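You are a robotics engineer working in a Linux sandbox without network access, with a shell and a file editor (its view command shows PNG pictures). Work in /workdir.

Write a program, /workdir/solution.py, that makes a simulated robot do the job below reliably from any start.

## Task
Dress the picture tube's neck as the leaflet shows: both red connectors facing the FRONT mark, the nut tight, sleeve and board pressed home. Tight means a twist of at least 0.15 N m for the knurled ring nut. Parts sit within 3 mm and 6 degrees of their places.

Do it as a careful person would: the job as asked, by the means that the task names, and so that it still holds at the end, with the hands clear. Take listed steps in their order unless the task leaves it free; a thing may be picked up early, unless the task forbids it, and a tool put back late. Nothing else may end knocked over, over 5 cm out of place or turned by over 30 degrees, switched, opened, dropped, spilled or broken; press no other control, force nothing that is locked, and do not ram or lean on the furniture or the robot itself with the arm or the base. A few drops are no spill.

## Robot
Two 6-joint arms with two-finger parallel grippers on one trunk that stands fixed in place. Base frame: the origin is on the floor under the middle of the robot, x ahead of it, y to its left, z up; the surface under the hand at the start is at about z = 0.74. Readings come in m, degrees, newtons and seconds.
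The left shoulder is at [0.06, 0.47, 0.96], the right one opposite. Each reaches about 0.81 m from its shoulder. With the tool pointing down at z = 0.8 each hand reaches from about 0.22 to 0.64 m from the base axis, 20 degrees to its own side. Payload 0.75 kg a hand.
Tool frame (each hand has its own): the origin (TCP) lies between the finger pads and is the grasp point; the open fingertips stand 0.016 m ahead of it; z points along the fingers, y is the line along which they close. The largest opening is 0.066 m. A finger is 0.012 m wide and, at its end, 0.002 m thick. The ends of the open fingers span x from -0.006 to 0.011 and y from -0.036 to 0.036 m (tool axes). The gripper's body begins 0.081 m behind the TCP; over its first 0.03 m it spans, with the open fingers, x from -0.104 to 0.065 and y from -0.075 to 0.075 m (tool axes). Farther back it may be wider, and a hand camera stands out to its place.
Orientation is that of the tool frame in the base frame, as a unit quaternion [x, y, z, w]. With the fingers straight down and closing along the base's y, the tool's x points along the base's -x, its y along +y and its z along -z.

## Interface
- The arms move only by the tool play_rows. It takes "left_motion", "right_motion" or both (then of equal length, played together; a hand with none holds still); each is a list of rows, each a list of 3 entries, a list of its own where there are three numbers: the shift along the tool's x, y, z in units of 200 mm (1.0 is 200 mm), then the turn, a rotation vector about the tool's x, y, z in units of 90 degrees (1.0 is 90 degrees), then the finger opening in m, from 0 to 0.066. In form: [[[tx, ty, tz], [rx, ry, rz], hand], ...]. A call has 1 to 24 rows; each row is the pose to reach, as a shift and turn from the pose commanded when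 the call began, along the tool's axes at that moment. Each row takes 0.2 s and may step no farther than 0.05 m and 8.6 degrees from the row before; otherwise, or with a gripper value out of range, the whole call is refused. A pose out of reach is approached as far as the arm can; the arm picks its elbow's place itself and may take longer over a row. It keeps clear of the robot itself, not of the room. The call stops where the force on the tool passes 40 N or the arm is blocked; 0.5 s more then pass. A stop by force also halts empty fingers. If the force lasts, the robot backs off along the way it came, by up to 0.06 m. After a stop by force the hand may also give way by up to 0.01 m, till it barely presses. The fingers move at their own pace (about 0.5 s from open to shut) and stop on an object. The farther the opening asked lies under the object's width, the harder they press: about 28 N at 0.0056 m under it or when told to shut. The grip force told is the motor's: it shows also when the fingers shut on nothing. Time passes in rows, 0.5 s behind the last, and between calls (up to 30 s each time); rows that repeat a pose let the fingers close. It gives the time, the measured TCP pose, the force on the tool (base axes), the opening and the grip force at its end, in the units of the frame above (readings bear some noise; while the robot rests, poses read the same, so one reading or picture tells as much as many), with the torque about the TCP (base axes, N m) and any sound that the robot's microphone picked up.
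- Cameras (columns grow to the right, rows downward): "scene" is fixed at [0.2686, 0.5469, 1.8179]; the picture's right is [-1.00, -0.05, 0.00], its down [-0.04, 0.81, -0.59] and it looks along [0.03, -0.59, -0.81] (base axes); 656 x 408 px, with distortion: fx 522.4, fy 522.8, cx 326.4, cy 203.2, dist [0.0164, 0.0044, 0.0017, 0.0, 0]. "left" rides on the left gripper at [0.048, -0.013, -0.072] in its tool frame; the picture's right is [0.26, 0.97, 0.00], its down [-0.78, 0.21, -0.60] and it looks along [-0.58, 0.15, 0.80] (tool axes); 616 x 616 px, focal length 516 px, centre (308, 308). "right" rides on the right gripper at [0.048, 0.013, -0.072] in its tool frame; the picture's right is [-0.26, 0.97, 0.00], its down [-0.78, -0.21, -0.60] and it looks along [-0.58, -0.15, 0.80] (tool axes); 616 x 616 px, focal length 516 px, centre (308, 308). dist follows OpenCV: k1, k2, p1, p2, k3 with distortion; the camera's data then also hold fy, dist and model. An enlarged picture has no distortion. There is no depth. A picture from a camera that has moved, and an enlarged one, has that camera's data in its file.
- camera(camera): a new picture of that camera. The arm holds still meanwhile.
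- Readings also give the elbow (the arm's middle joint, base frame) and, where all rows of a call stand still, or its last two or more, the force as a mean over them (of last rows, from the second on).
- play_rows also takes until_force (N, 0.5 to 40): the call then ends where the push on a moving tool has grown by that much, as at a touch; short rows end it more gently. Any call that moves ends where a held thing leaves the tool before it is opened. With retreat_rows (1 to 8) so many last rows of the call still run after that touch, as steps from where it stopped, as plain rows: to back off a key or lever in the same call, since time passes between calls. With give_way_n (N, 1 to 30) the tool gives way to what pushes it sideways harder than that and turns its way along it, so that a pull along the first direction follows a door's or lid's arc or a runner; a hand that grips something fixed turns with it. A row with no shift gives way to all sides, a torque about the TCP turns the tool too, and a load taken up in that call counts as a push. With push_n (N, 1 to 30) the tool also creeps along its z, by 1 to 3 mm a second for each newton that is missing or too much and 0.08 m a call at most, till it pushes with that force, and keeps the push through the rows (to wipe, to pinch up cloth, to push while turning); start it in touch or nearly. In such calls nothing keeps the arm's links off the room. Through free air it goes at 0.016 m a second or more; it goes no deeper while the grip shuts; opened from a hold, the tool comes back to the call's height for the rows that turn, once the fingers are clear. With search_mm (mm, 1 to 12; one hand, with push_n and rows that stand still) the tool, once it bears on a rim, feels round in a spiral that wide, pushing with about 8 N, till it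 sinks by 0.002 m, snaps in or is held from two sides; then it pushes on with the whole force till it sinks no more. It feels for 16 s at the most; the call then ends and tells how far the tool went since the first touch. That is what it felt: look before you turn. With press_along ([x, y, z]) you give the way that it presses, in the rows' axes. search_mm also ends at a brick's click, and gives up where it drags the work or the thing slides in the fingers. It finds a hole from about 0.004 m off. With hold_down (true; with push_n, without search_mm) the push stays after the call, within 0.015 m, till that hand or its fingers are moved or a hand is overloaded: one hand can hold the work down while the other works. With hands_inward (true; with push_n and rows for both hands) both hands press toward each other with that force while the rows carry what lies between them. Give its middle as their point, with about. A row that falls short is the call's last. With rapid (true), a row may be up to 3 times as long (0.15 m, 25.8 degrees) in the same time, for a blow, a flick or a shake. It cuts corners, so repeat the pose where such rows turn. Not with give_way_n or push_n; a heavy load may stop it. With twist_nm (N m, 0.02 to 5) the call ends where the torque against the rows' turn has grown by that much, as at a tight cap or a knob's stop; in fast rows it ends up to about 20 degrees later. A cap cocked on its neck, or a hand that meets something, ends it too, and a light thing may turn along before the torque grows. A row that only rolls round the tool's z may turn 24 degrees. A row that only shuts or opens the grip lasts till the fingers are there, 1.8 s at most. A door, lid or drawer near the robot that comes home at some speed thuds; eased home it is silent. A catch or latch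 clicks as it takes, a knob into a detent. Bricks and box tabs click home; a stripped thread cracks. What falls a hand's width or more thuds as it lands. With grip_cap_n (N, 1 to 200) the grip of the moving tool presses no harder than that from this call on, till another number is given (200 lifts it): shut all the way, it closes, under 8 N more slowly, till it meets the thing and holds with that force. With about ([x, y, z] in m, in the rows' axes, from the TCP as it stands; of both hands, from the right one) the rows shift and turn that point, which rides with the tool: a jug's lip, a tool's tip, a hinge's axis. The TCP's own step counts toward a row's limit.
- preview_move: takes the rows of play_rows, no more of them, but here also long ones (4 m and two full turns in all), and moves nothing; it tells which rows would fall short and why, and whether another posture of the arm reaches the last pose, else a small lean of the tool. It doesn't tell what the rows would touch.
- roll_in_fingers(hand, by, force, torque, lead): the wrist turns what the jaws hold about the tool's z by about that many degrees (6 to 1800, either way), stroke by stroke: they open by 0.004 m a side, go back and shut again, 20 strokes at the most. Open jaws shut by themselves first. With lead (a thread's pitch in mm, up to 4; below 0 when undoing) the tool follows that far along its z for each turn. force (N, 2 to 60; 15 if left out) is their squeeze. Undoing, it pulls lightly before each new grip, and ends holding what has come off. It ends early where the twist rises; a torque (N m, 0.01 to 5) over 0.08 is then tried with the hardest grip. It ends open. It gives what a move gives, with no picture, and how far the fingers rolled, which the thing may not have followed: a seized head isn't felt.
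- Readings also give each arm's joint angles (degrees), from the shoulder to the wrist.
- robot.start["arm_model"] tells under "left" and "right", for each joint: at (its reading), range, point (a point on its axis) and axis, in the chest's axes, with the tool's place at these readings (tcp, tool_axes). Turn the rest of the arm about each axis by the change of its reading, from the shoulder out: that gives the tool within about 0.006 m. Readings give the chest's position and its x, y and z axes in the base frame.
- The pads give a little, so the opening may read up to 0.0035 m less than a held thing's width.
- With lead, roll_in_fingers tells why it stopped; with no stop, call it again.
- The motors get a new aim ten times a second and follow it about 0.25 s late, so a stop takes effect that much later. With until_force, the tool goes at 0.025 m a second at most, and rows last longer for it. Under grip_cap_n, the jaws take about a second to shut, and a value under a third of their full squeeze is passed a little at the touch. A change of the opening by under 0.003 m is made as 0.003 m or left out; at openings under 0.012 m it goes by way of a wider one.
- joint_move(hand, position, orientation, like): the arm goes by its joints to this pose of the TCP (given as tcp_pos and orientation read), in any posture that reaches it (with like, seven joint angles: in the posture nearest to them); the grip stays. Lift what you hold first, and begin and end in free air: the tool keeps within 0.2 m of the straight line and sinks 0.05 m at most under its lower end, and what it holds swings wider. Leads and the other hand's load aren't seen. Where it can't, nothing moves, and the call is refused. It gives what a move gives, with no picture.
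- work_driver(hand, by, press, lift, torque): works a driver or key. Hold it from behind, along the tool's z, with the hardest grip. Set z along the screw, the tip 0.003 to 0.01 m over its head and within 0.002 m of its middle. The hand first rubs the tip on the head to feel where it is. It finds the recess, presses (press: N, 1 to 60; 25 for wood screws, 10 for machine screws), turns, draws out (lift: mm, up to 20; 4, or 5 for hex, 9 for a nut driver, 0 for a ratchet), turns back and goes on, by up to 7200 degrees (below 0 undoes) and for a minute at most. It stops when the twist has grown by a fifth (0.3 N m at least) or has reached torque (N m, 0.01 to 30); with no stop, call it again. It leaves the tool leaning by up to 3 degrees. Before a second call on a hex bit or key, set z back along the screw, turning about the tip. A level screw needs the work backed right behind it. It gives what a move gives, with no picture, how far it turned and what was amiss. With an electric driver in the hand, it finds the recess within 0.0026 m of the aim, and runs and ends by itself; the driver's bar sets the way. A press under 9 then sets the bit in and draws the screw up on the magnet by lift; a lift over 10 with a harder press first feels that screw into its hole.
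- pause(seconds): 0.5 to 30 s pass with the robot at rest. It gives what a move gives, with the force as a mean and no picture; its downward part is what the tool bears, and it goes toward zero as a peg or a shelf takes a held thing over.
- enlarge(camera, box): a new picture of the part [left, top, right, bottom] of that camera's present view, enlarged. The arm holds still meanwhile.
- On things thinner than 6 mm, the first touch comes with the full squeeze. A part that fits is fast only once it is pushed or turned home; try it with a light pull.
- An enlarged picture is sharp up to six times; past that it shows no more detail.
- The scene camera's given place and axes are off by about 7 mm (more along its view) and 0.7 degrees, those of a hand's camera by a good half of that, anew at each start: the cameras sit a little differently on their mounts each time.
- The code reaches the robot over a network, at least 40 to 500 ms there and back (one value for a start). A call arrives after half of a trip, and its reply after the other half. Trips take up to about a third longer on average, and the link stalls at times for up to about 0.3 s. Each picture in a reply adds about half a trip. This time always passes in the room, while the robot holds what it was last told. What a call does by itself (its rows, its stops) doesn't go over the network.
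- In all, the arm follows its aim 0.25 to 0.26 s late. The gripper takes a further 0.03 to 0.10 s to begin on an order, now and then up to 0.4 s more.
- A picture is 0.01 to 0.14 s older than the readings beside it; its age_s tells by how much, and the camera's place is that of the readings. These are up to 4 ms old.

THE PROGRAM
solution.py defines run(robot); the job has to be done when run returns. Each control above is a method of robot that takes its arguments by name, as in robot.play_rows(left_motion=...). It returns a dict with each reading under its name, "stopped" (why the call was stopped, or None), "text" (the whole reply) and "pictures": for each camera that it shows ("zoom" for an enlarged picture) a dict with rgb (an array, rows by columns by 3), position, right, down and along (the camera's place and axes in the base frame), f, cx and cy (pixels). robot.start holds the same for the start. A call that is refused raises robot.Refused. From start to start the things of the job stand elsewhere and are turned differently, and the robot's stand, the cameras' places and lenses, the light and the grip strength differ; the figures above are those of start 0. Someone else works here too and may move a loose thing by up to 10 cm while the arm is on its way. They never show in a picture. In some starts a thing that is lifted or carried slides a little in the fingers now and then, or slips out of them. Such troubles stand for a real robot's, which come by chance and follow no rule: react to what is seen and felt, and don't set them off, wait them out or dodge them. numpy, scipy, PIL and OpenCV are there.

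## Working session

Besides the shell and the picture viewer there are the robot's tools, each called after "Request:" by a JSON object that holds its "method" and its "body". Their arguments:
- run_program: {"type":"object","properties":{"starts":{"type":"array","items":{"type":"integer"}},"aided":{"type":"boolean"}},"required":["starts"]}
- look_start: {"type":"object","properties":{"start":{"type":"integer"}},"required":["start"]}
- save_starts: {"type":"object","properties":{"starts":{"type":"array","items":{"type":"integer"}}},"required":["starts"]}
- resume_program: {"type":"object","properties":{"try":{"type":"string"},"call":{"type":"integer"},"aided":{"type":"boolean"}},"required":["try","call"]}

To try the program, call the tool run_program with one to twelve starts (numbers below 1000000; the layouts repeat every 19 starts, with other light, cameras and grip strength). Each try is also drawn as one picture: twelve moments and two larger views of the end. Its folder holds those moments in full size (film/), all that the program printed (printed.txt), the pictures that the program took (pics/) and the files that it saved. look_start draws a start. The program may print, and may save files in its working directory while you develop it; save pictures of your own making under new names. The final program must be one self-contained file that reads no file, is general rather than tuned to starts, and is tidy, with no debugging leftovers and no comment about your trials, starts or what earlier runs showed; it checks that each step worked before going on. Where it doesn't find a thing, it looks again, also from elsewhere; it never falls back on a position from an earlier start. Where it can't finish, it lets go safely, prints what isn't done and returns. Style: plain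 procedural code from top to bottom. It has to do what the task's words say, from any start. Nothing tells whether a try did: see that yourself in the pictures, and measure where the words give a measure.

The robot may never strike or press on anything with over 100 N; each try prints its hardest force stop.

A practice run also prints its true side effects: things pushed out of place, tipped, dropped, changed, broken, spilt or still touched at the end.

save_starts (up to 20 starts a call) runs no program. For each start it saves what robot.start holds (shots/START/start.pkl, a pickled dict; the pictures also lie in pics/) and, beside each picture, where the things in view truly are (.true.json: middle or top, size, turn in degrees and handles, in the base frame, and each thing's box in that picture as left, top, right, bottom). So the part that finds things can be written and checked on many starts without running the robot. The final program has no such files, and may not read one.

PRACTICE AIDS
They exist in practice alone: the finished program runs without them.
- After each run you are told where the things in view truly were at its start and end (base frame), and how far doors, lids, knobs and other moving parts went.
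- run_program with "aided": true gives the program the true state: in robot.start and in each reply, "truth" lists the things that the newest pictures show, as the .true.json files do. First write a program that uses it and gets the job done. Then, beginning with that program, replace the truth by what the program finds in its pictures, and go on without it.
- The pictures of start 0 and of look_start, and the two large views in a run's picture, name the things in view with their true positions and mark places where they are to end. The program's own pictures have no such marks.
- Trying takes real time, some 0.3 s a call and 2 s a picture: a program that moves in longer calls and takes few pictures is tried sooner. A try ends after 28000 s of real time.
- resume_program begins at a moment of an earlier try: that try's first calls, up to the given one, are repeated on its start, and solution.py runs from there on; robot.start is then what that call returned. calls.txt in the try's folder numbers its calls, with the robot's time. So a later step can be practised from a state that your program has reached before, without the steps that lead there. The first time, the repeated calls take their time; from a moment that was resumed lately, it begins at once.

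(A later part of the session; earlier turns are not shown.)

```bash
cd /workdir && cat src/f_find.py; cat dev/L.py; cat dev/sab.py; cat dev/sum.py; cat log.sh; python3 dev/build.py dev
```

```text
# ---------------------------------------------------------------- taking stock

def find_leaflet(points):
    """The leaflet as an obstacle: the plane through the raised landmarks away from the tube."""
    raised = points[(points[:, 2] > WORLD["table"] + 0.05) & (points[:, 0] > 0.3) & (norm((points - WORLD["tube"][0])[:, :2]) > 0.13)]
    best, random = raised[:0], np.random.default_rng(0)
    for _ in range(300 if len(raised) > 20 else 0):
        a, b, c = raised[random.choice(len(raised), 3, replace=False)]
        normal = np.cross(b - a, c - a)
        best = max(best, raised[np.abs((raised - a) @ normal) < 0.004 * norm(normal)], key=len)
    if len(best) < 20:
        return []
    middle = best.mean(0)
    normal = np.linalg.svd(best - middle, full_matrices=False)[2][2]
    normal *= np.sign(normal[2])
    side = np.cross(UP, normal) / norm(normal[:2])
    slope, across = np.cross(normal, side), (best - middle) @ side
    middle = middle + side * (across.max() + across.min()) / 2 + slope * (WORLD["table"] + 0.133 - middle[2]) / slope[2]
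    return [(middle, np.c_[side, slope, normal], max(0.43 - np.ptp(across) / 2, 0.22), 0.158, 0)]


def look_at(arm, point, heading, lean, distance):
    """A pose that has the point that far ahead of the fingers, leant further where the reach needs it."""
    R = within_reach(dict(arm, hand=arm["hand"] + distance), point, pointing(heading, lean), REACH - 0.012)
    return point - distance * R[:, 2], R


def find_cradle(pictures, table):
    """The tube's pose (top of the cap, x toward FRONT), from the red label on the cradle that covers the mat."""
    xs, ys, steps = np.arange(0.15, 0.7, 0.003), np.arange(-0.5, 0.5, 0.003), np.arange(-54, 55) * 0.003
    grid = np.stack(np.broadcast_arrays(xs[:, None], ys, table + 0.008), -1)
    red, mat = (sum(likeness(colours_at(picture, grid)[0], colour) for picture in pictures) for colour in ("red", "mat"))
    best = (0.6, None)
    for angle in np.radians(np.arange(0, 360, 3)):
        x, y, _ = np.moveaxis(np.stack(np.broadcast_arrays(steps[:, None], steps, 0), -1) @ rz(angle), -1, 0)
        label, outside = (np.abs(x - 0.079) < 0.008) & (np.abs(y) < 0.035), np.maximum(np.abs(x) - 0.09, np.abs(y) - 0.108)
        body, margin = outside < 0, (outside > 0) & (outside < 0.015)
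        score = cv2.filter2D(ramp(red, 0.5, 2), -1, label / label.sum())
        score += cv2.filter2D(ramp(mat, 2, 5), -1, margin / margin.sum() - 2 * body / body.sum())
        i, j = np.unravel_index(score.argmax(), score.shape)
        if score[i, j] > best[0]:
            best = score[i, j], (np.array([xs[i], ys[j], table + TUBE_HEIGHT]), rz(angle))
    if best[1] is None:
        raise RuntimeError("the cradle's FRONT mark is not in view")
    say("cradle score", best[0])
    return fit(LABEL, pictures, best[1])[0]


def find_cap(pictures, tube):
    """The middle of the cap's top, from the red top of its key in close pictures."""
    offset, rays = tube[1] @ [0.0085, 0, -0.001], []
    key = tube[0] + offset
    for picture in pictures:
        pixel = norm(key - picture["eye"]) / picture["f"]
        stats, middles = cv2.connectedComponentsWithStats((likeness(picture["rgb"].astype(np.float32), "red") > 0.5).astype(np.uint8))[2:]
        for area, middle in zip(stats[:, 4] * pixel ** 2, middles + 0.5):
            if 1.5e-6 < area < 6e-6 and norm(middle - project(picture, key)) * pixel < 0.010:
                ray = picture["axes"] @ np.r_[middle - picture["centre"], picture["f"]]
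                rays.append((np.eye(3) - np.outer(ray, ray) / (ray @ ray), picture["eye"]))
    if len(rays) < 3:
        raise RuntimeError("the key on the tube's cap is not in view")
    for scale in (0.01, 0.002, 0.0005, 0.0003):
        weights = [1 / (scale ** 2 + norm(across @ (key - eye)) ** 2) for across, eye in rays]
        key = np.linalg.solve(sum(w * across for w, (across, _) in zip(weights, rays)),
                              sum(w * across @ eye for w, (across, eye) in zip(weights, rays)))
    say("cap rays", [round(norm(across @ (key - eye)) * 1000, 2) for across, eye in rays])
    return key - offset


def view_cap(arm, cap):
    """Plain and enlarged pictures of the cap from several sides."""
    bearing, plain, close = np.arctan2(*(cap - arm["shoulder"])[1::-1]), [], []
    for swing, lean, distance in ((-60, 0, 0.07), (-35, 25, 0.06), (0, 30, 0.10), (40, 20, 0.07), (65, -5, 0.09), (0, 0, 0.05), (-30, -12, 0.10)):
        p, R = look_at(arm, cap, bearing + np.radians(swing) * arm["side"], np.radians(lean), distance)
        move(arm, (np.r_[p[:2], max(p[2], cap[2] + 0.08)], R), (p, R), rest=3)
        plain.append(photograph(arm))
        close.append(close_up(arm, cap, 0.022))
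    move(arm, overhead(arm, *where(arm)))
    park(arm)
    return plain, close


def likely_places(name, pictures, levels):
    """Where the pictures best show the part standing at each of these heights, with the votes; the best first."""
    planes = [upright(np.array([0.45, 0, WORLD["table"] + z])) for z in levels]
    return sorted((search(PARTS[name], pictures, plane, (0.28, 0.68), 0.002) for plane in planes), key=lambda found: -found[1])


def enter(name, pose):
    WORLD["loose"][name] = pose if askew(pose) else upright(pose[0], yaw_of(pose[1]))
    if on_peg(name, pose):
        WORLD["pegs"][name] = pose[0]


def find_parts(pictures, names):
    """Enter the places of those parts that the pictures show standing on the mat or on a peg."""
    WORLD["pictures"] = pictures
    for name in names:
        pose, votes = likely_places(name, pictures, {0, PARTS[name]["rests"]})[0]
        say("found", name, pose[0].round(3), "votes %.1f" % votes)
        if votes > 1.6:
            enter(name, spun(PARTS[name], pictures, pose))


def close_views(point, radius):
    """Enlarged pictures of a place from well different sides, taken at travelling height."""
    arm, poses, pictures = min(ARMS.values(), key=lambda arm: norm(arm["shoulder"] - point)), [], []
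    for heading, lean in itertools.product(HEADINGS, np.radians([-30, -15, 0, 15])):
        R = pointing(heading, lean)
        p, gaze = point - R @ arm["eye"], R @ arm["gaze"][:, 2]
        p = p + gaze * (WORLD["table"] + TRAVEL - p[2]) / gaze[2]
        if strain(arm, p, R) < 15 and p[0] > 0.15 and -0.15 < arm["side"] * (p - arm["shoulder"])[1] < 0.5:
            poses.append((p, R, gaze))
    arm["grip"], gazes = WIDE_OPEN, [UP]
    for _ in range(4 if poses else 0):
        p, R, gaze = max(poses, key=lambda pose: min(norm(pose[2] - other) for other in gazes) - 0.5 * pose[2][2])
        move(arm, (p, R), rest=3)
        pictures.append(close_up(arm, point, radius))
        gazes.append(gaze)
    park(arm)
    return pictures


def leaning_pose(model, views, place):
    """The pose that best fits the views of a part that may lean or be raised, and how well it does."""
    fits = []
    for R in [np.eye(3)] + [turn(0.35 * rz(a)[:, 0]) for a in np.arange(8) * np.pi / 4]:
        found = [search(model, views, (place + z * UP, R), 0.02, 0.001) for z in np.arange(-0.012, 0.025, 0.004)]
        fits.append(fit(model, views, spun(model, views, max(found, key=lambda f: f[1])[0]), 0.01, 0.3))
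    best = max(fits, key=lambda f: f[1])
    return max(best, fit(model, views, spun(model, views, best[0]), 0.01, 0.3), key=lambda f: f[1])


def find_stray(name, pictures):
    """Look closely at the likeliest places of a part that was moved or has fallen, and enter it where it is seen."""
    model, tried = PARTS[name], [WORLD["tube"][0]]
    for (place, _), votes in likely_places(name, pictures, (0, 0.009, 0.018, 0.04, 0.06)):
        if votes < 0.1 or min(norm((place - other)[:2]) for other in tried) < 0.03:
            continue
        tried.append(place)
        views = close_views(place + model["face"] * UP, model["radius"] + 0.025)
        (p, R), agree = leaning_pose(model, views, place) if views else (upright(place), 0)
        show(model, views[0], (p, R), name)
        say("stray", name, place.round(3), "votes %.1f" % votes, p.round(4), "tilt %.0f agree %.2f" % (np.degrees(tilt_of(R)), agree))
        if agree > 0.24:
            return enter(name, (p, R))


def take_stock():
    """Survey the table with both hands, calibrate them, and find the tube, the leaflet and the parts."""
    pictures = survey(SURVEY)
    balance(pictures)
    heights = calibrate(pictures)[:, 2]
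    WORLD["table"] = np.percentile(heights[np.abs(heights - 0.74) < 0.03], 12)
    cap, axes = find_cradle(pictures, WORLD["table"])
    arms, views = sorted(ARMS.values(), key=lambda arm: norm(arm["shoulder"] - cap)), []
    for arm in arms:
        if arm is arms[0] or norm((arm["shoulder"] - cap)[:2]) < 0.66:
            plain, close = view_cap(arm, cap)
            pictures += plain
            views.append(close)
            arm["knows_neck"] = True
    points = calibrate(pictures)
    for picture in sum(views, []):
        picture["eye"], picture["axes"], _ = camera_pose(picture["arm"], picture["joints"])
    axes = rz(yaw_of(fit(LABEL, pictures, (find_cap(views[0], (cap, axes)), axes))[0][1]))
    caps = [find_cap(close, (cap, axes)) for close in views]
    arms[-1]["error"][12:] += caps[0] - caps[-1]
    say("cap", caps[0], round(np.degrees(yaw_of(axes)), 1), "other", ((caps[0] - caps[-1]) * 1000).round(1))
    WORLD.update(tube=(caps[0], axes), table=caps[0][2] - TUBE_HEIGHT)
    WORLD["leaflet"] = find_leaflet(points)
    find_parts(pictures, PARTS)
import glob as _g, pickle, sys, time
for _f in sorted(_g.glob('/workdir/src/[a-y]_*.py')):
    exec(compile(open(_f).read(),_f,'exec'))
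np.set_printoptions(precision=4,suppress=True,linewidth=170)
D=np.degrees; Rd=np.radians
def dump(o,fn): pickle.dump(o,open(fn,'wb'))
def load(fn): return pickle.load(open(fn,'rb'))
def hush(): print('\n'*2500)
NAMES={'yoke':'deflection yoke','sleeve':'magnet sleeve','orange ring':'purity ring','blue ring':'four-pole ring','green ring':'six-pole ring','nut':'knurled ring nut','board':'neck board'}
def yaw(R): return D(np.arctan2(R[1,0],R[0,0]))
def sheet(*a,**k):
    import common; common.sheet(*a,**k)
def draw(model,pic,pose,gamma=0.7,pts=True):
    im=(255*(pic['rgb']/255)**gamma).astype(np.uint8).copy()
    for e in model['edges']:
        for u in project(pic,pose[0]+e['at']@pose[1].T): cv2.circle(im,tuple(int(v) for v in np.clip((u-0.5)*16,-1e6,1e6)),20,(255,0,255),-1,cv2.LINE_AA,4)
    return im
def resid(model,pics,pose):
    out=[]
    for e in model['edges']:
        r=[]
        for p in pics:
            lv,n,m=edge_planes(e,p,*pose,0.0012)
            if not len(m): r.append('  -  '); continue
            i=np.array([np.argmin(norm(e['at']@pose[1].T-l)) for l in lv]); o=np.sum((e['off']@pose[1].T)[i]*n,1)
            r.append('%5.2f(%d)'%(np.median(-m/o)*1000,len(m)))
        out.append(e['colour'][:3]+' '+' '.join(r))
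    return out
def save_world(fn='world.pkl'): dump((ARMS,{k:v for k,v in WORLD.items() if k!='robot'}),fn)
def load_world(fn):
    A,W=load(fn); r=WORLD.get('robot'); old={h:dict(a) for h,a in ARMS.items()}
    ARMS.clear(); ARMS.update(A); WORLD.update(W)
    for h in old:
        for k in ('read','aim','opening','force','slack'): ARMS[h][k]=old[h][k]
SHOWN=[]; FITS=[]
def say(*a): print(*a)
def show(model,pic,pose,name=''):
    SHOWN.append(draw(model,pic,pose))
    FITS.append((name,{k:v for k,v in pic.items() if k!='arm'},pose))
def truth(name,cam='scene'):
    r=WORLD['robot'].camera(camera=cam)
    for t in r.get('truth') or []:
        if t['name']==NAMES[name]: return t
def state(arm,r=None,tag=''):
    p,R=where(arm); a=as_true(arm,*arm['aim'])[0]; cap=WORLD['tube'][0]
    print(tag,'tcp-cap',((p-cap)*1000).round(1),'lag',((p-a)*1000).round(1),'F',arm['force'].round(1),'open %.1f'%(arm['opening']*1000),r and r['stopped'],r and r.get('sound',''))
def finish(cols=5,scale=0.5):
    if SHOWN: sheet(SHOWN,'shown.png',cols,scale)
    dump(FITS,'fits.pkl'); hush()
def state(arm,r=None,tag=''):
    p,R=where(arm); a=as_true(arm,*arm['aim'])[0]; cap=WORLD['tube'][0]
    extra=[l for l in r['text'].split('\n') if not l.startswith(('time','left','right','chest','stops so'))] if r else ''
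    print(tag,((p-cap)*1000).round(1),'lag',((p-a)*1000).round(1),'F',arm['force'].round(0),'o %.1f'%(arm['opening']*1000),extra or '')
def checkpoint(tag):
    r=note(WORLD['robot'].pause(seconds=0.5)); print('CHECKPOINT',tag,r['time'])
    W={k:v for k,v in WORLD.items() if k not in('robot','close')}; W['pictures']=[{k:v for k,v in p.items() if k not in('looks','spots','matches')} for p in W['pictures']]
    dump((ARMS,W),'/workdir/dev/ck_%s.pkl'%tag)
def restore(robot,tag):
    A,W=load('/workdir/dev/ck_%s.pkl'%tag); ARMS.clear(); ARMS.update(A); WORLD.clear(); WORLD.update(W); WORLD['robot']=robot
QUIET=set()
def say(*a):
    if a[0].strip() not in QUIET: print(*a)
QUIET={'settle'}
def state(arm,tag=''):
    p,R=where(arm); a,Ra=as_true(arm,*arm['aim']); cap=WORLD['tube'][0]
    print('  ',tag,((p-cap)*1000).round(1),'lag',((p-a)*1000).round(1),D(turn_of(R@Ra.T))[2].round(1),'F',arm['force'].round(0),'o %.1f'%(arm['opening']*1000))
def show(model,pic,pose,name=''):
    SHOWN.append(cv2.putText(cv2.resize(draw(model,pic,pose),(308,308),interpolation=cv2.INTER_AREA),str(len(SHOWN)),(3,15),0,0.5,(255,255,0),1))
    FITS.append((name,dict({k:v for k,v in pic.items() if k!='arm'},truth=TRUTH[0],by=sys._getframe(1).f_code.co_name),pose)); print('#%d'%(len(SHOWN)-1),end='')
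def snap(tag):
    r=note(WORLD['robot'].pause(seconds=0.5)); print('CHECKPOINT',tag,r['time'])
    W={k:v for k,v in WORLD.items() if k!='robot'}
    if 'pictures' in W: W['pictures']=[{k:v for k,v in p.items() if k not in('looks','spots','matches','arm')} for p in W['pictures']]
    if PICS.get('id')==id(WORLD.get('pictures')): W['pictures']=PICS['fn']
    else: PICS.update(id=id(WORLD.get('pictures')),fn='ck_%s.pkl'%tag)
    dump((ARMS,W),'ck_%s.pkl'%tag)
PICS={}
def restore(robot,folder,tag):
    A,W=load('%s/ck_%s.pkl'%(folder,tag))
    if isinstance(W.get('pictures'),str): W['pictures']=load(folder+'/'+W['pictures'])[1]['pictures']
    ARMS.clear(); ARMS.update(A); WORLD.clear(); WORLD.update(W); WORLD['robot']=robot
def told(name):
    r=WORLD['robot'].camera(camera='scene')
    for t in r.get('truth') or []:
        if t['name']==NAMES[name]: print('TRUTH',name,t['centre'],t['yaw'],'tilt',t['tilt'])
def mounted(name): snap(name.split()[0])
TROUBLES=[]
def trouble(name,e):
    import traceback; print('TROUBLE',[f.name for f in traceback.extract_tb(e.__traceback__)])
    TROUBLES.append(name); snap('trouble%d'%len(TROUBLES)); told(name)
def dev_run(robot):
    import traceback
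    try: run(robot)
    except Exception: print('CRASH',traceback.format_exc())
    finally: finish(8,1)
TRUTH=[None]
_pick=pick; DROPPED=set()
def pick(name,leg):
    global move
    rng=np.random.default_rng(int(abs(WORLD['tube'][0][0])*1e6)+len(name)+len(WORLD['done']))
    if name in DROPPED or rng.random()>SAB.get(name,0): return _pick(name,leg)
    m0=move
    def m(arm,*goals,**k):
        if name in WORLD['loose'] or arm['load'] is None: return m0(arm,*goals,**k)
        DROPPED.add(name); h=rng.choice(HEIGHTS); path=[where(arm)]+list(goals); pts=np.concatenate([np.linspace(a[0],b[0],20) for a,b in zip(path,path[1:])])
        q=pts[np.argmin(abs(pts[:,2]-path[0][0][2]+0.035-h))]; m0(arm,(q,goals[0][1])); g=arm['grip']
        set_grip(arm,arm['opening']+0.008); set_grip(arm,g); raise LookupError('TEST DROP from %.2f'%h)
    move=m
    try: return _pick(name,leg)
    finally: move=m0
SAB={'orange ring':0.8,'blue ring':0.8,'green ring':0.8,'nut':0.3}; HEIGHTS=[0.06,0.08,0.1,0.15]
import sys,re,glob
for f in sorted(glob.glob('/workdir/runs/%s_*/printed.txt'%sys.argv[1]),key=lambda f:int(re.search(r'start(\d+)',f)[1])):
    L=open(f).read().split('\n'); out=[]
    for l in L:
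        if l.startswith(('Looking','Stopped','HELD UP','CRASH','AGAIN','The ','TRUTH')) or 'thud' in l or 'crack' in l:
            out.append(re.sub(r'; the commanded.*|the \w+ arm was stopped: |Looking again: |stopped in | Not done.*','',l)[:90])
    print(re.search(r'start(\d+)',f)[1],' | '.join(out))
# usage: sh log.sh run start [pattern to leave out]
r=$(ls -d runs/$1_start$2); grep -v '^$' $r/printed.txt | grep -Ev "${3:-^ +(feed|lower)}" | sed "s/np.float64//g; s/  */ /g" | cut -c1-220; cp $r/shown.png pics/a.png 2>/dev/null
1583 lines
```

Request:
{"method": "run_program", "body": {"starts": [69,23,70,74,71,76,77,78,79,81,82,83], "aided": true}}

```text
start 69: the program ran to its end; ended at 1090 s after 638 calls; force stops 0; side effects: none; picture: runs/043_start69/film.png
truly, at the start (base frame, m): deflection yoke middle [0.501, -0.043, 0.763], turned 48.0 degrees; purity ring middle [0.475, -0.324, 0.76], turned -87.0 degrees; four-pole ring middle [0.502, -0.193, 0.76], turned -122.0 degrees; six-pole ring middle [0.489, -0.259, 0.76], turned -97.0 degrees; magnet sleeve middle [0.364, 0.238, 0.756], turned -32.0 degrees; knurled ring nut middle [0.351, -0.147, 0.745], turned 146.0 degrees; neck board middle [0.25, 0.109, 0.754], turned 179.0 degrees
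truly, at the end (base frame, m): deflection yoke middle [0.358, -0.009, 0.856], turned -90.0 degrees; purity ring middle [0.355, -0.01, 0.891], turned -90.0 degrees; four-pole ring middle [0.354, -0.01, 0.895], turned -90.0 degrees; six-pole ring middle [0.355, -0.01, 0.899], turned -91.0 degrees; magnet sleeve middle [0.358, -0.01, 0.896], turned -13.0 degrees; knurled ring nut middle [0.358, -0.01, 0.907], turned 124.0 degrees; neck board middle [0.358, -0.01, 0.949], turned -89.0 degrees

start 23: the program ran to its end; ended at 1570 s after 902 calls; force stops 0; side effects: none; picture: runs/043_start23/film.png
truly, at the start (base frame, m): deflection yoke middle [0.581, 0.093, 0.763], turned 124.0 degrees; purity ring middle [0.503, -0.33, 0.76], turned -95.0 degrees; four-pole ring middle [0.549, -0.205, 0.76], turned -130.0 degrees; six-pole ring middle [0.526, -0.268, 0.76], turned -105.0 degrees; magnet sleeve middle [0.482, 0.218, 0.756], turned -32.0 degrees; knurled ring nut middle [0.3, -0.16, 0.745], turned -156.0 degrees; neck board middle [0.291, 0.196, 0.754], turned -118.0 degrees
truly, at the end (base frame, m): deflection yoke middle [0.458, -0.011, 0.856], turned -89.0 degrees; purity ring middle [0.455, -0.01, 0.891], turned -89.0 degrees; four-pole ring middle [0.455, -0.01, 0.895], turned -90.0 degrees; six-pole ring middle [0.455, -0.01, 0.899], turned -90.0 degrees; magnet sleeve middle [0.458, -0.01, 0.896], turned -13.0 degrees; knurled ring nut middle [0.458, -0.01, 0.907], turned -77.0 degrees; neck board middle [0.458, -0.01, 0.949], turned -89.0 degrees

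start 70: the program ran to its end; ended at 1427 s after 790 calls; force stops 1, the hardest at 40 N; side effects: none; picture: runs/043_start70/film.png
truly, at the start (base frame, m): deflection yoke middle [0.415, 0.09, 0.763], turned 56.0 degrees; purity ring middle [0.429, -0.404, 0.76], turned -86.0 degrees; four-pole ring middle [0.454, -0.272, 0.76], turned -121.0 degrees; six-pole ring middle [0.442, -0.339, 0.76], turned -96.0 degrees; magnet sleeve middle [0.256, 0.155, 0.756], turned -112.0 degrees; knurled ring nut middle [0.322, -0.274, 0.745], turned 107.0 degrees; neck board middle [0.252, 0.075, 0.754], turned -93.0 degrees
truly, at the end (base frame, m): deflection yoke middle [0.358, -0.109, 0.856], turned -89.0 degrees; purity ring middle [0.354, -0.11, 0.891], turned -90.0 degrees; four-pole ring middle [0.354, -0.11, 0.895], turned -89.0 degrees; six-pole ring middle [0.354, -0.11, 0.899], turned -90.0 degrees; magnet sleeve middle [0.358, -0.11, 0.896], turned -42.0 degrees; knurled ring nut middle [0.358, -0.11, 0.907], turned 92.0 degrees; neck board middle [0.358, -0.11, 0.949], turned -90.0 degrees; peg board middle [0.445, -0.338, 0.752], turned -101.0 degrees

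start 74: the program ran to its end; ended at 875 s after 579 calls; force stops 0; side effects: none; picture: runs/043_start74/film.png
truly, at the start (base frame, m): deflection yoke middle [0.502, -0.156, 0.763], turned -23.0 degrees; purity ring middle [0.414, -0.393, 0.76], turned -110.0 degrees; four-pole ring middle [0.49, -0.283, 0.76], turned -145.0 degrees; six-pole ring middle [0.452, -0.338, 0.76], turned -120.0 degrees; magnet sleeve middle [0.416, 0.013, 0.756], turned -111.0 degrees; knurled ring nut middle [0.3, -0.328, 0.745], turned -165.0 degrees; neck board middle [0.267, -0.035, 0.754], turned -96.0 degrees
truly, at the end (base frame, m): deflection yoke middle [0.359, -0.16, 0.856], turned -89.0 degrees; purity ring middle [0.355, -0.16, 0.891], turned -90.0 degrees; four-pole ring middle [0.355, -0.16, 0.895], turned -90.0 degrees; six-pole ring middle [0.355, -0.16, 0.899], turned -89.0 degrees; magnet sleeve middle [0.358, -0.16, 0.896], turned -112.0 degrees; knurled ring nut middle [0.358, -0.16, 0.907], turned -178.0 degrees; neck board middle [0.358, -0.16, 0.949], turned -90.0 degrees; peg board middle [0.457, -0.339, 0.752], turned -124.0 degrees

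start 71: the program ran to its end; ended at 1469 s after 855 calls; force stops 0; side effects: none; picture: runs/043_start71/film.png
truly, at the start (base frame, m): deflection yoke middle [0.536, -0.193, 0.763], turned 84.0 degrees; purity ring middle [0.502, -0.42, 0.76], turned -66.0 degrees; four-pole ring middle [0.481, -0.287, 0.76], turned -101.0 degrees; six-pole ring middle [0.492, -0.354, 0.76], turned -76.0 degrees; magnet sleeve middle [0.523, 0.198, 0.756], turned 30.0 degrees; knurled ring nut middle [0.267, -0.243, 0.745], turned -120.0 degrees; neck board middle [0.3, 0.175, 0.754], turned -125.0 degrees
truly, at the end (base frame, m): deflection yoke middle [0.408, -0.059, 0.856], turned -90.0 degrees; six-pole ring middle [0.405, -0.06, 0.899], turned -90.0 degrees; magnet sleeve middle [0.408, -0.06, 0.896], turned 48.0 degrees; knurled ring nut middle [0.408, -0.06, 0.907], turned 4.0 degrees; neck board middle [0.408, -0.06, 0.949], turned -89.0 degrees; peg board middle [0.496, -0.352, 0.752], turned -82.0 degrees

start 76: the program ran to its end; ended at 960 s after 529 calls; force stops 0; side effects: none; picture: runs/043_start76/film.png
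truly, at the start (base frame, m): deflection yoke middle [0.312, 0.154, 0.763], turned -116.0 degrees; purity ring middle [0.368, -0.575, 0.76], turned -85.0 degrees; four-pole ring middle [0.39, -0.443, 0.76], turned -120.0 degrees; six-pole ring middle [0.379, -0.51, 0.76], turned -95.0 degrees; magnet sleeve middle [0.344, 0.028, 0.756], turned -104.0 degrees; knurled ring nut middle [0.333, -0.36, 0.745], turned 159.0 degrees; neck board middle [0.298, -0.062, 0.754], turned -143.0 degrees
truly, at the end (base frame, m): deflection yoke middle [0.359, -0.21, 0.856], turned -92.0 degrees; purity ring middle [0.355, -0.21, 0.891], turned -90.0 degrees; four-pole ring middle [0.354, -0.21, 0.895], turned -90.0 degrees; six-pole ring middle [0.355, -0.21, 0.899], turned -91.0 degrees; magnet sleeve middle [0.358, -0.21, 0.896], turned -104.0 degrees; knurled ring nut middle [0.358, -0.21, 0.907], turned 144.0 degrees; neck board middle [0.358, -0.21, 0.949], turned -91.0 degrees; peg board middle [0.383, -0.51, 0.752], turned -99.0 degrees

start 77: the program ran to its end; ended at 1116 s after 723 calls; force stops 0; side effects: none; picture: runs/043_start77/film.png
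truly, at the start (base frame, m): deflection yoke middle [0.529, 0.116, 0.763], turned -81.0 degrees; purity ring middle [0.447, -0.392, 0.76], turned -73.0 degrees; four-pole ring middle [0.443, -0.258, 0.76], turned -108.0 degrees; six-pole ring middle [0.445, -0.326, 0.76], turned -83.0 degrees; magnet sleeve middle [0.405, 0.221, 0.756], turned -120.0 degrees; knurled ring nut middle [0.317, -0.191, 0.745], turned 37.0 degrees; neck board middle [0.359, 0.118, 0.754], turned -157.0 degrees; peg board middle [0.448, -0.325, 0.752], turned -88.0 degrees
truly, at the end (base frame, m): deflection yoke middle [0.408, -0.061, 0.856], turned -89.0 degrees; purity ring middle [0.405, -0.06, 0.891], turned -89.0 degrees; four-pole ring middle [0.404, -0.06, 0.895], turned -89.0 degrees; six-pole ring middle [0.405, -0.06, 0.899], turned -90.0 degrees; magnet sleeve middle [0.408, -0.06, 0.896], turned -77.0 degrees; knurled ring nut middle [0.408, -0.06, 0.907], turned 6.0 degrees; neck board middle [0.408, -0.06, 0.949], turned -89.0 degrees; peg board middle [0.45, -0.324, 0.752], turned -88.0 degrees

start 78: the program ran to its end; ended at 855 s after 571 calls; force stops 0; side effects: none; picture: runs/043_start78/film.png
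truly, at the start (base frame, m): deflection yoke middle [0.529, -0.083, 0.763], turned 114.0 degrees; purity ring middle [0.542, -0.503, 0.76], turned -51.0 degrees; four-pole ring middle [0.487, -0.381, 0.76], turned -86.0 degrees; six-pole ring middle [0.515, -0.443, 0.76], turned -61.0 degrees; magnet sleeve middle [0.441, 0.066, 0.756], turned -76.0 degrees; knurled ring nut middle [0.383, -0.359, 0.745], turned -124.0 degrees; neck board middle [0.355, 0.025, 0.754], turned -116.0 degrees
truly, at the end (base frame, m): deflection yoke middle [0.409, -0.159, 0.856], turned -90.0 degrees; purity ring middle [0.405, -0.16, 0.891], turned -90.0 degrees; four-pole ring middle [0.405, -0.16, 0.895], turned -90.0 degrees; six-pole ring middle [0.404, -0.16, 0.899], turned -89.0 degrees; magnet sleeve middle [0.408, -0.16, 0.896], turned -70.0 degrees; knurled ring nut middle [0.408, -0.16, 0.907], turned -139.0 degrees; neck board middle [0.408, -0.16, 0.949], turned -89.0 degrees; peg board middle [0.517, -0.44, 0.752], turned -66.0 degrees

start 79: the program ran to its end; ended at 1068 s after 649 calls; force stops 0; side effects: none; picture: runs/043_start79/film.png
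truly, at the start (base frame, m): deflection yoke middle [0.427, 0.082, 0.763], turned -113.0 degrees; purity ring middle [0.489, -0.356, 0.76], turned -70.0 degrees; four-pole ring middle [0.477, -0.223, 0.76], turned -105.0 degrees; six-pole ring middle [0.483, -0.29, 0.76], turned -80.0 degrees; magnet sleeve middle [0.548, 0.209, 0.756], turned -115.0 degrees; knurled ring nut middle [0.394, -0.204, 0.745], turned 6.0 degrees; neck board middle [0.259, 0.155, 0.754], turned 12.0 degrees
truly, at the end (base frame, m): deflection yoke middle [0.408, -0.061, 0.856], turned -88.0 degrees; purity ring middle [0.405, -0.06, 0.891], turned -90.0 degrees; four-pole ring middle [0.405, -0.06, 0.895], turned -90.0 degrees; six-pole ring middle [0.405, -0.06, 0.899], turned -90.0 degrees; magnet sleeve middle [0.408, -0.06, 0.896], turned -105.0 degrees; knurled ring nut middle [0.408, -0.06, 0.907], turned -37.0 degrees; neck board middle [0.408, -0.06, 0.949], turned -89.0 degrees

start 81: the program ran to its end; ended at 898 s after 580 calls; force stops 0; side effects: none; picture: runs/043_start81/film.png
truly, at the start (base frame, m): deflection yoke middle [0.478, -0.036, 0.763], turned -50.0 degrees; purity ring middle [0.442, -0.496, 0.76], turned -92.0 degrees; four-pole ring middle [0.481, -0.368, 0.76], turned -127.0 degrees; six-pole ring middle [0.462, -0.433, 0.76], turned -102.0 degrees; magnet sleeve middle [0.295, -0.016, 0.756], turned -78.0 degrees; knurled ring nut middle [0.288, -0.362, 0.745], turned -26.0 degrees; neck board middle [0.295, 0.068, 0.754], turned -141.0 degrees
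truly, at the end (base frame, m): deflection yoke middle [0.358, -0.16, 0.856], turned -89.0 degrees; purity ring middle [0.354, -0.16, 0.891], turned -91.0 degrees; four-pole ring middle [0.355, -0.16, 0.895], turned -90.0 degrees; six-pole ring middle [0.355, -0.16, 0.899], turned -90.0 degrees; magnet sleeve middle [0.358, -0.16, 0.896], turned -79.0 degrees; knurled ring nut middle [0.358, -0.16, 0.907], turned -20.0 degrees; neck board middle [0.358, -0.16, 0.949], turned -90.0 degrees; peg board middle [0.466, -0.433, 0.752], turned -107.0 degrees

start 82: the program ran to its end; ended at 1111 s after 686 calls; force stops 0; side effects: none; picture: runs/043_start82/film.png
truly, at the start (base frame, m): deflection yoke middle [0.623, 0.373, 0.763], turned 158.0 degrees; purity ring middle [0.569, -0.315, 0.76], turned -73.0 degrees; four-pole ring middle [0.564, -0.181, 0.76], turned -108.0 degrees; six-pole ring middle [0.566, -0.248, 0.76], turned -83.0 degrees; magnet sleeve middle [0.539, 0.119, 0.756], turned -86.0 degrees; knurled ring nut middle [0.438, -0.211, 0.745], turned -77.0 degrees; neck board middle [0.382, 0.114, 0.754], turned -132.0 degrees
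truly, at the end (base frame, m): purity ring middle [0.454, -0.01, 0.891], turned -88.0 degrees; four-pole ring middle [0.455, -0.01, 0.895], turned -90.0 degrees; six-pole ring middle [0.454, -0.01, 0.899], turned -90.0 degrees; magnet sleeve middle [0.458, -0.01, 0.896], turned -36.0 degrees; knurled ring nut middle [0.458, -0.01, 0.907], turned -37.0 degrees; neck board middle [0.458, -0.01, 0.949], turned -91.0 degrees

start 83: the program ran to its end; ended at 1488 s after 842 calls; force stops 0; side effects: none; picture: runs/043_start83/film.png
truly, at the start (base frame, m): deflection yoke middle [0.525, -0.271, 0.763], turned -120.0 degrees; purity ring middle [0.243, -0.494, 0.76], turned -94.0 degrees; four-pole ring middle [0.287, -0.367, 0.76], turned -129.0 degrees; six-pole ring middle [0.265, -0.431, 0.76], turned -104.0 degrees; magnet sleeve middle [0.641, -0.153, 0.756], turned -154.0 degrees; knurled ring nut middle [0.232, -0.221, 0.745], turned 100.0 degrees; neck board middle [0.46, 0.088, 0.754], turned 155.0 degrees
truly, at the end (base frame, m): deflection yoke middle [0.387, -0.19, 0.856], turned -134.0 degrees; purity ring middle [0.385, -0.187, 0.891], turned -135.0 degrees; four-pole ring middle [0.385, -0.187, 0.895], turned -135.0 degrees; six-pole ring middle [0.386, -0.187, 0.899], turned -136.0 degrees; magnet sleeve middle [0.387, -0.19, 0.896], turned -114.0 degrees; knurled ring nut middle [0.387, -0.19, 0.907], turned 85.0 degrees; neck board middle [0.387, -0.19, 0.949], turned -136.0 degrees; peg board middle [0.269, -0.432, 0.752], turned -109.0 degrees; leaflet middle [0.598, -0.464, 0.873], turned -129.0 degrees
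```

```bash
cd /workdir; python3 dev/sum.py 043; cp -r src dev/src_v5; sh log.sh 043 69 'settle|feed|lower' | grep -A30 '^stroke' | head -60
```

```text
23 the yoke is not where it was. | TRUTH yoke [0.41, 0.213, 0.763] 178.0 tilt 0 | HELD UP orange ring -35.5 tilt 0 | HELD UP blue ring -36.2 tilt 2 | HELD UP green ring -37.3 tilt 7 | HELD UP green ring -35.4 tilt 6 | the left hand has met something. | TRUTH board [0.303, 0.035, 0.754] 10.0 tilt 0 | The neck is dressed.
69 The neck is dressed.
70 row 5 (right hand): the force on the tool passed its limit at 40 N (the readings are from  | TRUTH yoke [0.391, 0.061, 0.781] 56.0 tilt 8 | the yoke is not where it was. | TRUTH yoke [0.421, 0.075, 0.763] -38.0 tilt 0 | HELD UP green ring -36.2 tilt 0 | The neck is dressed.
71 HELD UP sleeve -13.3 tilt 1 | HELD UP sleeve -13.1 tilt 2 | HELD UP orange ring -36.3 tilt 0 | HELD UP blue ring -35.9 tilt 0 | HELD UP blue ring -36.0 tilt 0 | HELD UP blue ring -34.5 tilt 0 | HELD UP blue ring -39.6 tilt 21 | the blue ring has moved in the fingers so that the neck is out of reach. | TRUTH blue ring [0.403, -0.061, 0.97] -90.0 tilt 18 | HELD UP green ring -36.5 tilt 0 | HELD UP green ring -36.4 tilt 0 | HELD UP green ring -35.2 tilt 0 | The neck is dressed.
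74 HELD UP blue ring -38.0 tilt 10 | HELD UP green ring -38.9 tilt 10 | The neck is dressed.
76 The neck is dressed.
77 the sleeve is not where it was. | TRUTH sleeve [0.355, 0.188, 0.756] -118.0 tilt 0 | HELD UP sleeve -13.3 tilt 0 | HELD UP green ring -36.6 tilt 0 | HELD UP nut -36.4 tilt 0 | The neck is dressed.
78 HELD UP sleeve -26.8 tilt 3 | HELD UP green ring -35.9 tilt 0 | The neck is dressed.
79 HELD UP sleeve -14.3 tilt 0 | HELD UP blue ring -36.6 tilt 0 | HELD UP green ring -36.1 tilt 0 | The neck is dressed.
81 HELD UP green ring -36.8 tilt 0 | HELD UP nut -36.2 tilt 0 | The neck is dressed.
82 The neck is dressed.
83 the board is not where it was. | TRUTH board [0.46, 0.088, 0.754] 155.0 tilt 0 | the board is not where it was. | TRUTH board [0.46, 0.088, 0.754] 155.0 tilt 0 | the board is not where it was. | TRUTH board [0.46, 0.088, 0.754] 155.0 tilt 0 | the board is not where it was. | TRUTH board [0.46, 0.088, 0.754] 155.0 tilt 0 | The neck is dressed.
stroke [ 7. 140. 160.]
 stroke [0.08 0.05 0.05 0.03 0.05 0.04 0.08 0.08 0.02 0.03 0.02] [ 3.3 -1.9 -21.1] lag [ 4.1 -0.2 1.8] 0.0 F [ 0. -3. 1.] o 39.8
 stroke [0. 0.03 0. 0.04 0.08 0.03 0. 0.05 0.04 0.07 0. ] [ 2.6 -1.7 -23.1] lag [ 3.2 -0.3 4.2] 0.1 F [-0. -3. 1.] o 38.9
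 stroke [0.02 0.04 0.02 0.02 0.02 0.04 0.03 0.04 0.03 0.07 0.02] [ 2.8 -1.7 -20.1] lag [ 3.8 -0.7 6.2] 0.2 F [-1. -3. 1.] o 39.8
 stroke [0.01 0.08 0.01 0.01 0.04 0.03 0.05 0.05 0.04 0.04 0.02] [ 4.1 -2.6 -22. ] lag [ 3.6 -0.9 2.6] 0.0 F [-2. -5. -4.] o 38.6
 stroke [0.04 0.02 0.02 0.02 0.04 0.02 0.01 0.07 0.02 0. 0. ] [ 3.8 -2.3 -23.6] lag [ 4.2 -0.1 4.7] 0.4 F [-1. -3. -1.] o 39.8
 stroke [ 0.01 0.06 0.04 0.03 0.03 0.01 0.03 0.01 -0.02 0.02 0.03] [ 3.5 -2. -23.4] lag [4.7 1.8 7.4] -0.1 F [-1. -3. -0.] o 38.6
 stroke [0.05 0.03 0.06 0.03 0.07 0.2 0.23 0.27 0.34 0.39 0.43] [ 1.6 0.4 -23.3] lag [ 3.6 -1.8 1.6] 2.4 F [-1. -3. 0.] o 39.8
#50 on neck nut [-0.2 -0.4 -0.1] [-0. 0.2 0. ] agree 0.69
CHECKPOINT nut 948.3
leg board left lean 0 turn 0 cost 63 [0.3 0.17 0.7379]
#51 inspect board [-0.9 1.5 -0.4] -2.6 agree 0.77
#52 inspect board [-0.2 -0.1 0. ] 0.0 agree 0.69
#53 held board [ 2.9 -0.1 35.1] moved [ 0.2 -0.7 -0.2] [-0. -0. -0.3] sure 0.52 open 26.7
#54 held board [ 2.9 -0.1 35.1] moved [ 0. 0. -0.] [-0. -0. 0.] sure 0.54 open 26.7
#55 held board [ 2.9 -0.1 35.1] moved [-0. 0. 0.] [-0. 0. -0.] sure 0.55 open 26.7
leg board left lean 14 turn 180 cost 15 None
#56 inspect board [-0.7 -0.3 -0.6] -0.8 agree 0.73
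#57 inspect board [ 0. 0.3 -0. ] 0.0 agree 0.63
#58 held board [10. -0.2 37. ] moved [-0.3 0.2 0.2] [ 0.2 -0. 0.6] sure 0.69 open 26.7
#59 held board [10. -0.2 37. ] moved [ 0. -0. -0.] [ 0. -0. 0.] sure 0.71 open 26.7
#60 held board [ 9.8 -0.2 41.3] moved [-0.3 -0. 4.3] [ 0. -3. 0.] sure 0.65 open 26.7
#61 held board [ 9.8 -0.2 41.3] moved [0. 0. 0.] [0. 0. 0.] sure 0.72 open 26.7
HEARD snap None 1068.1
bottom board -1.8 snapped True
#62 on neck board [ 0.1 -0.2 1. ] [-0.7 -0.1 0.1] agree 0.58
CHECKPOINT board 1089.8
The neck is dressed.
```

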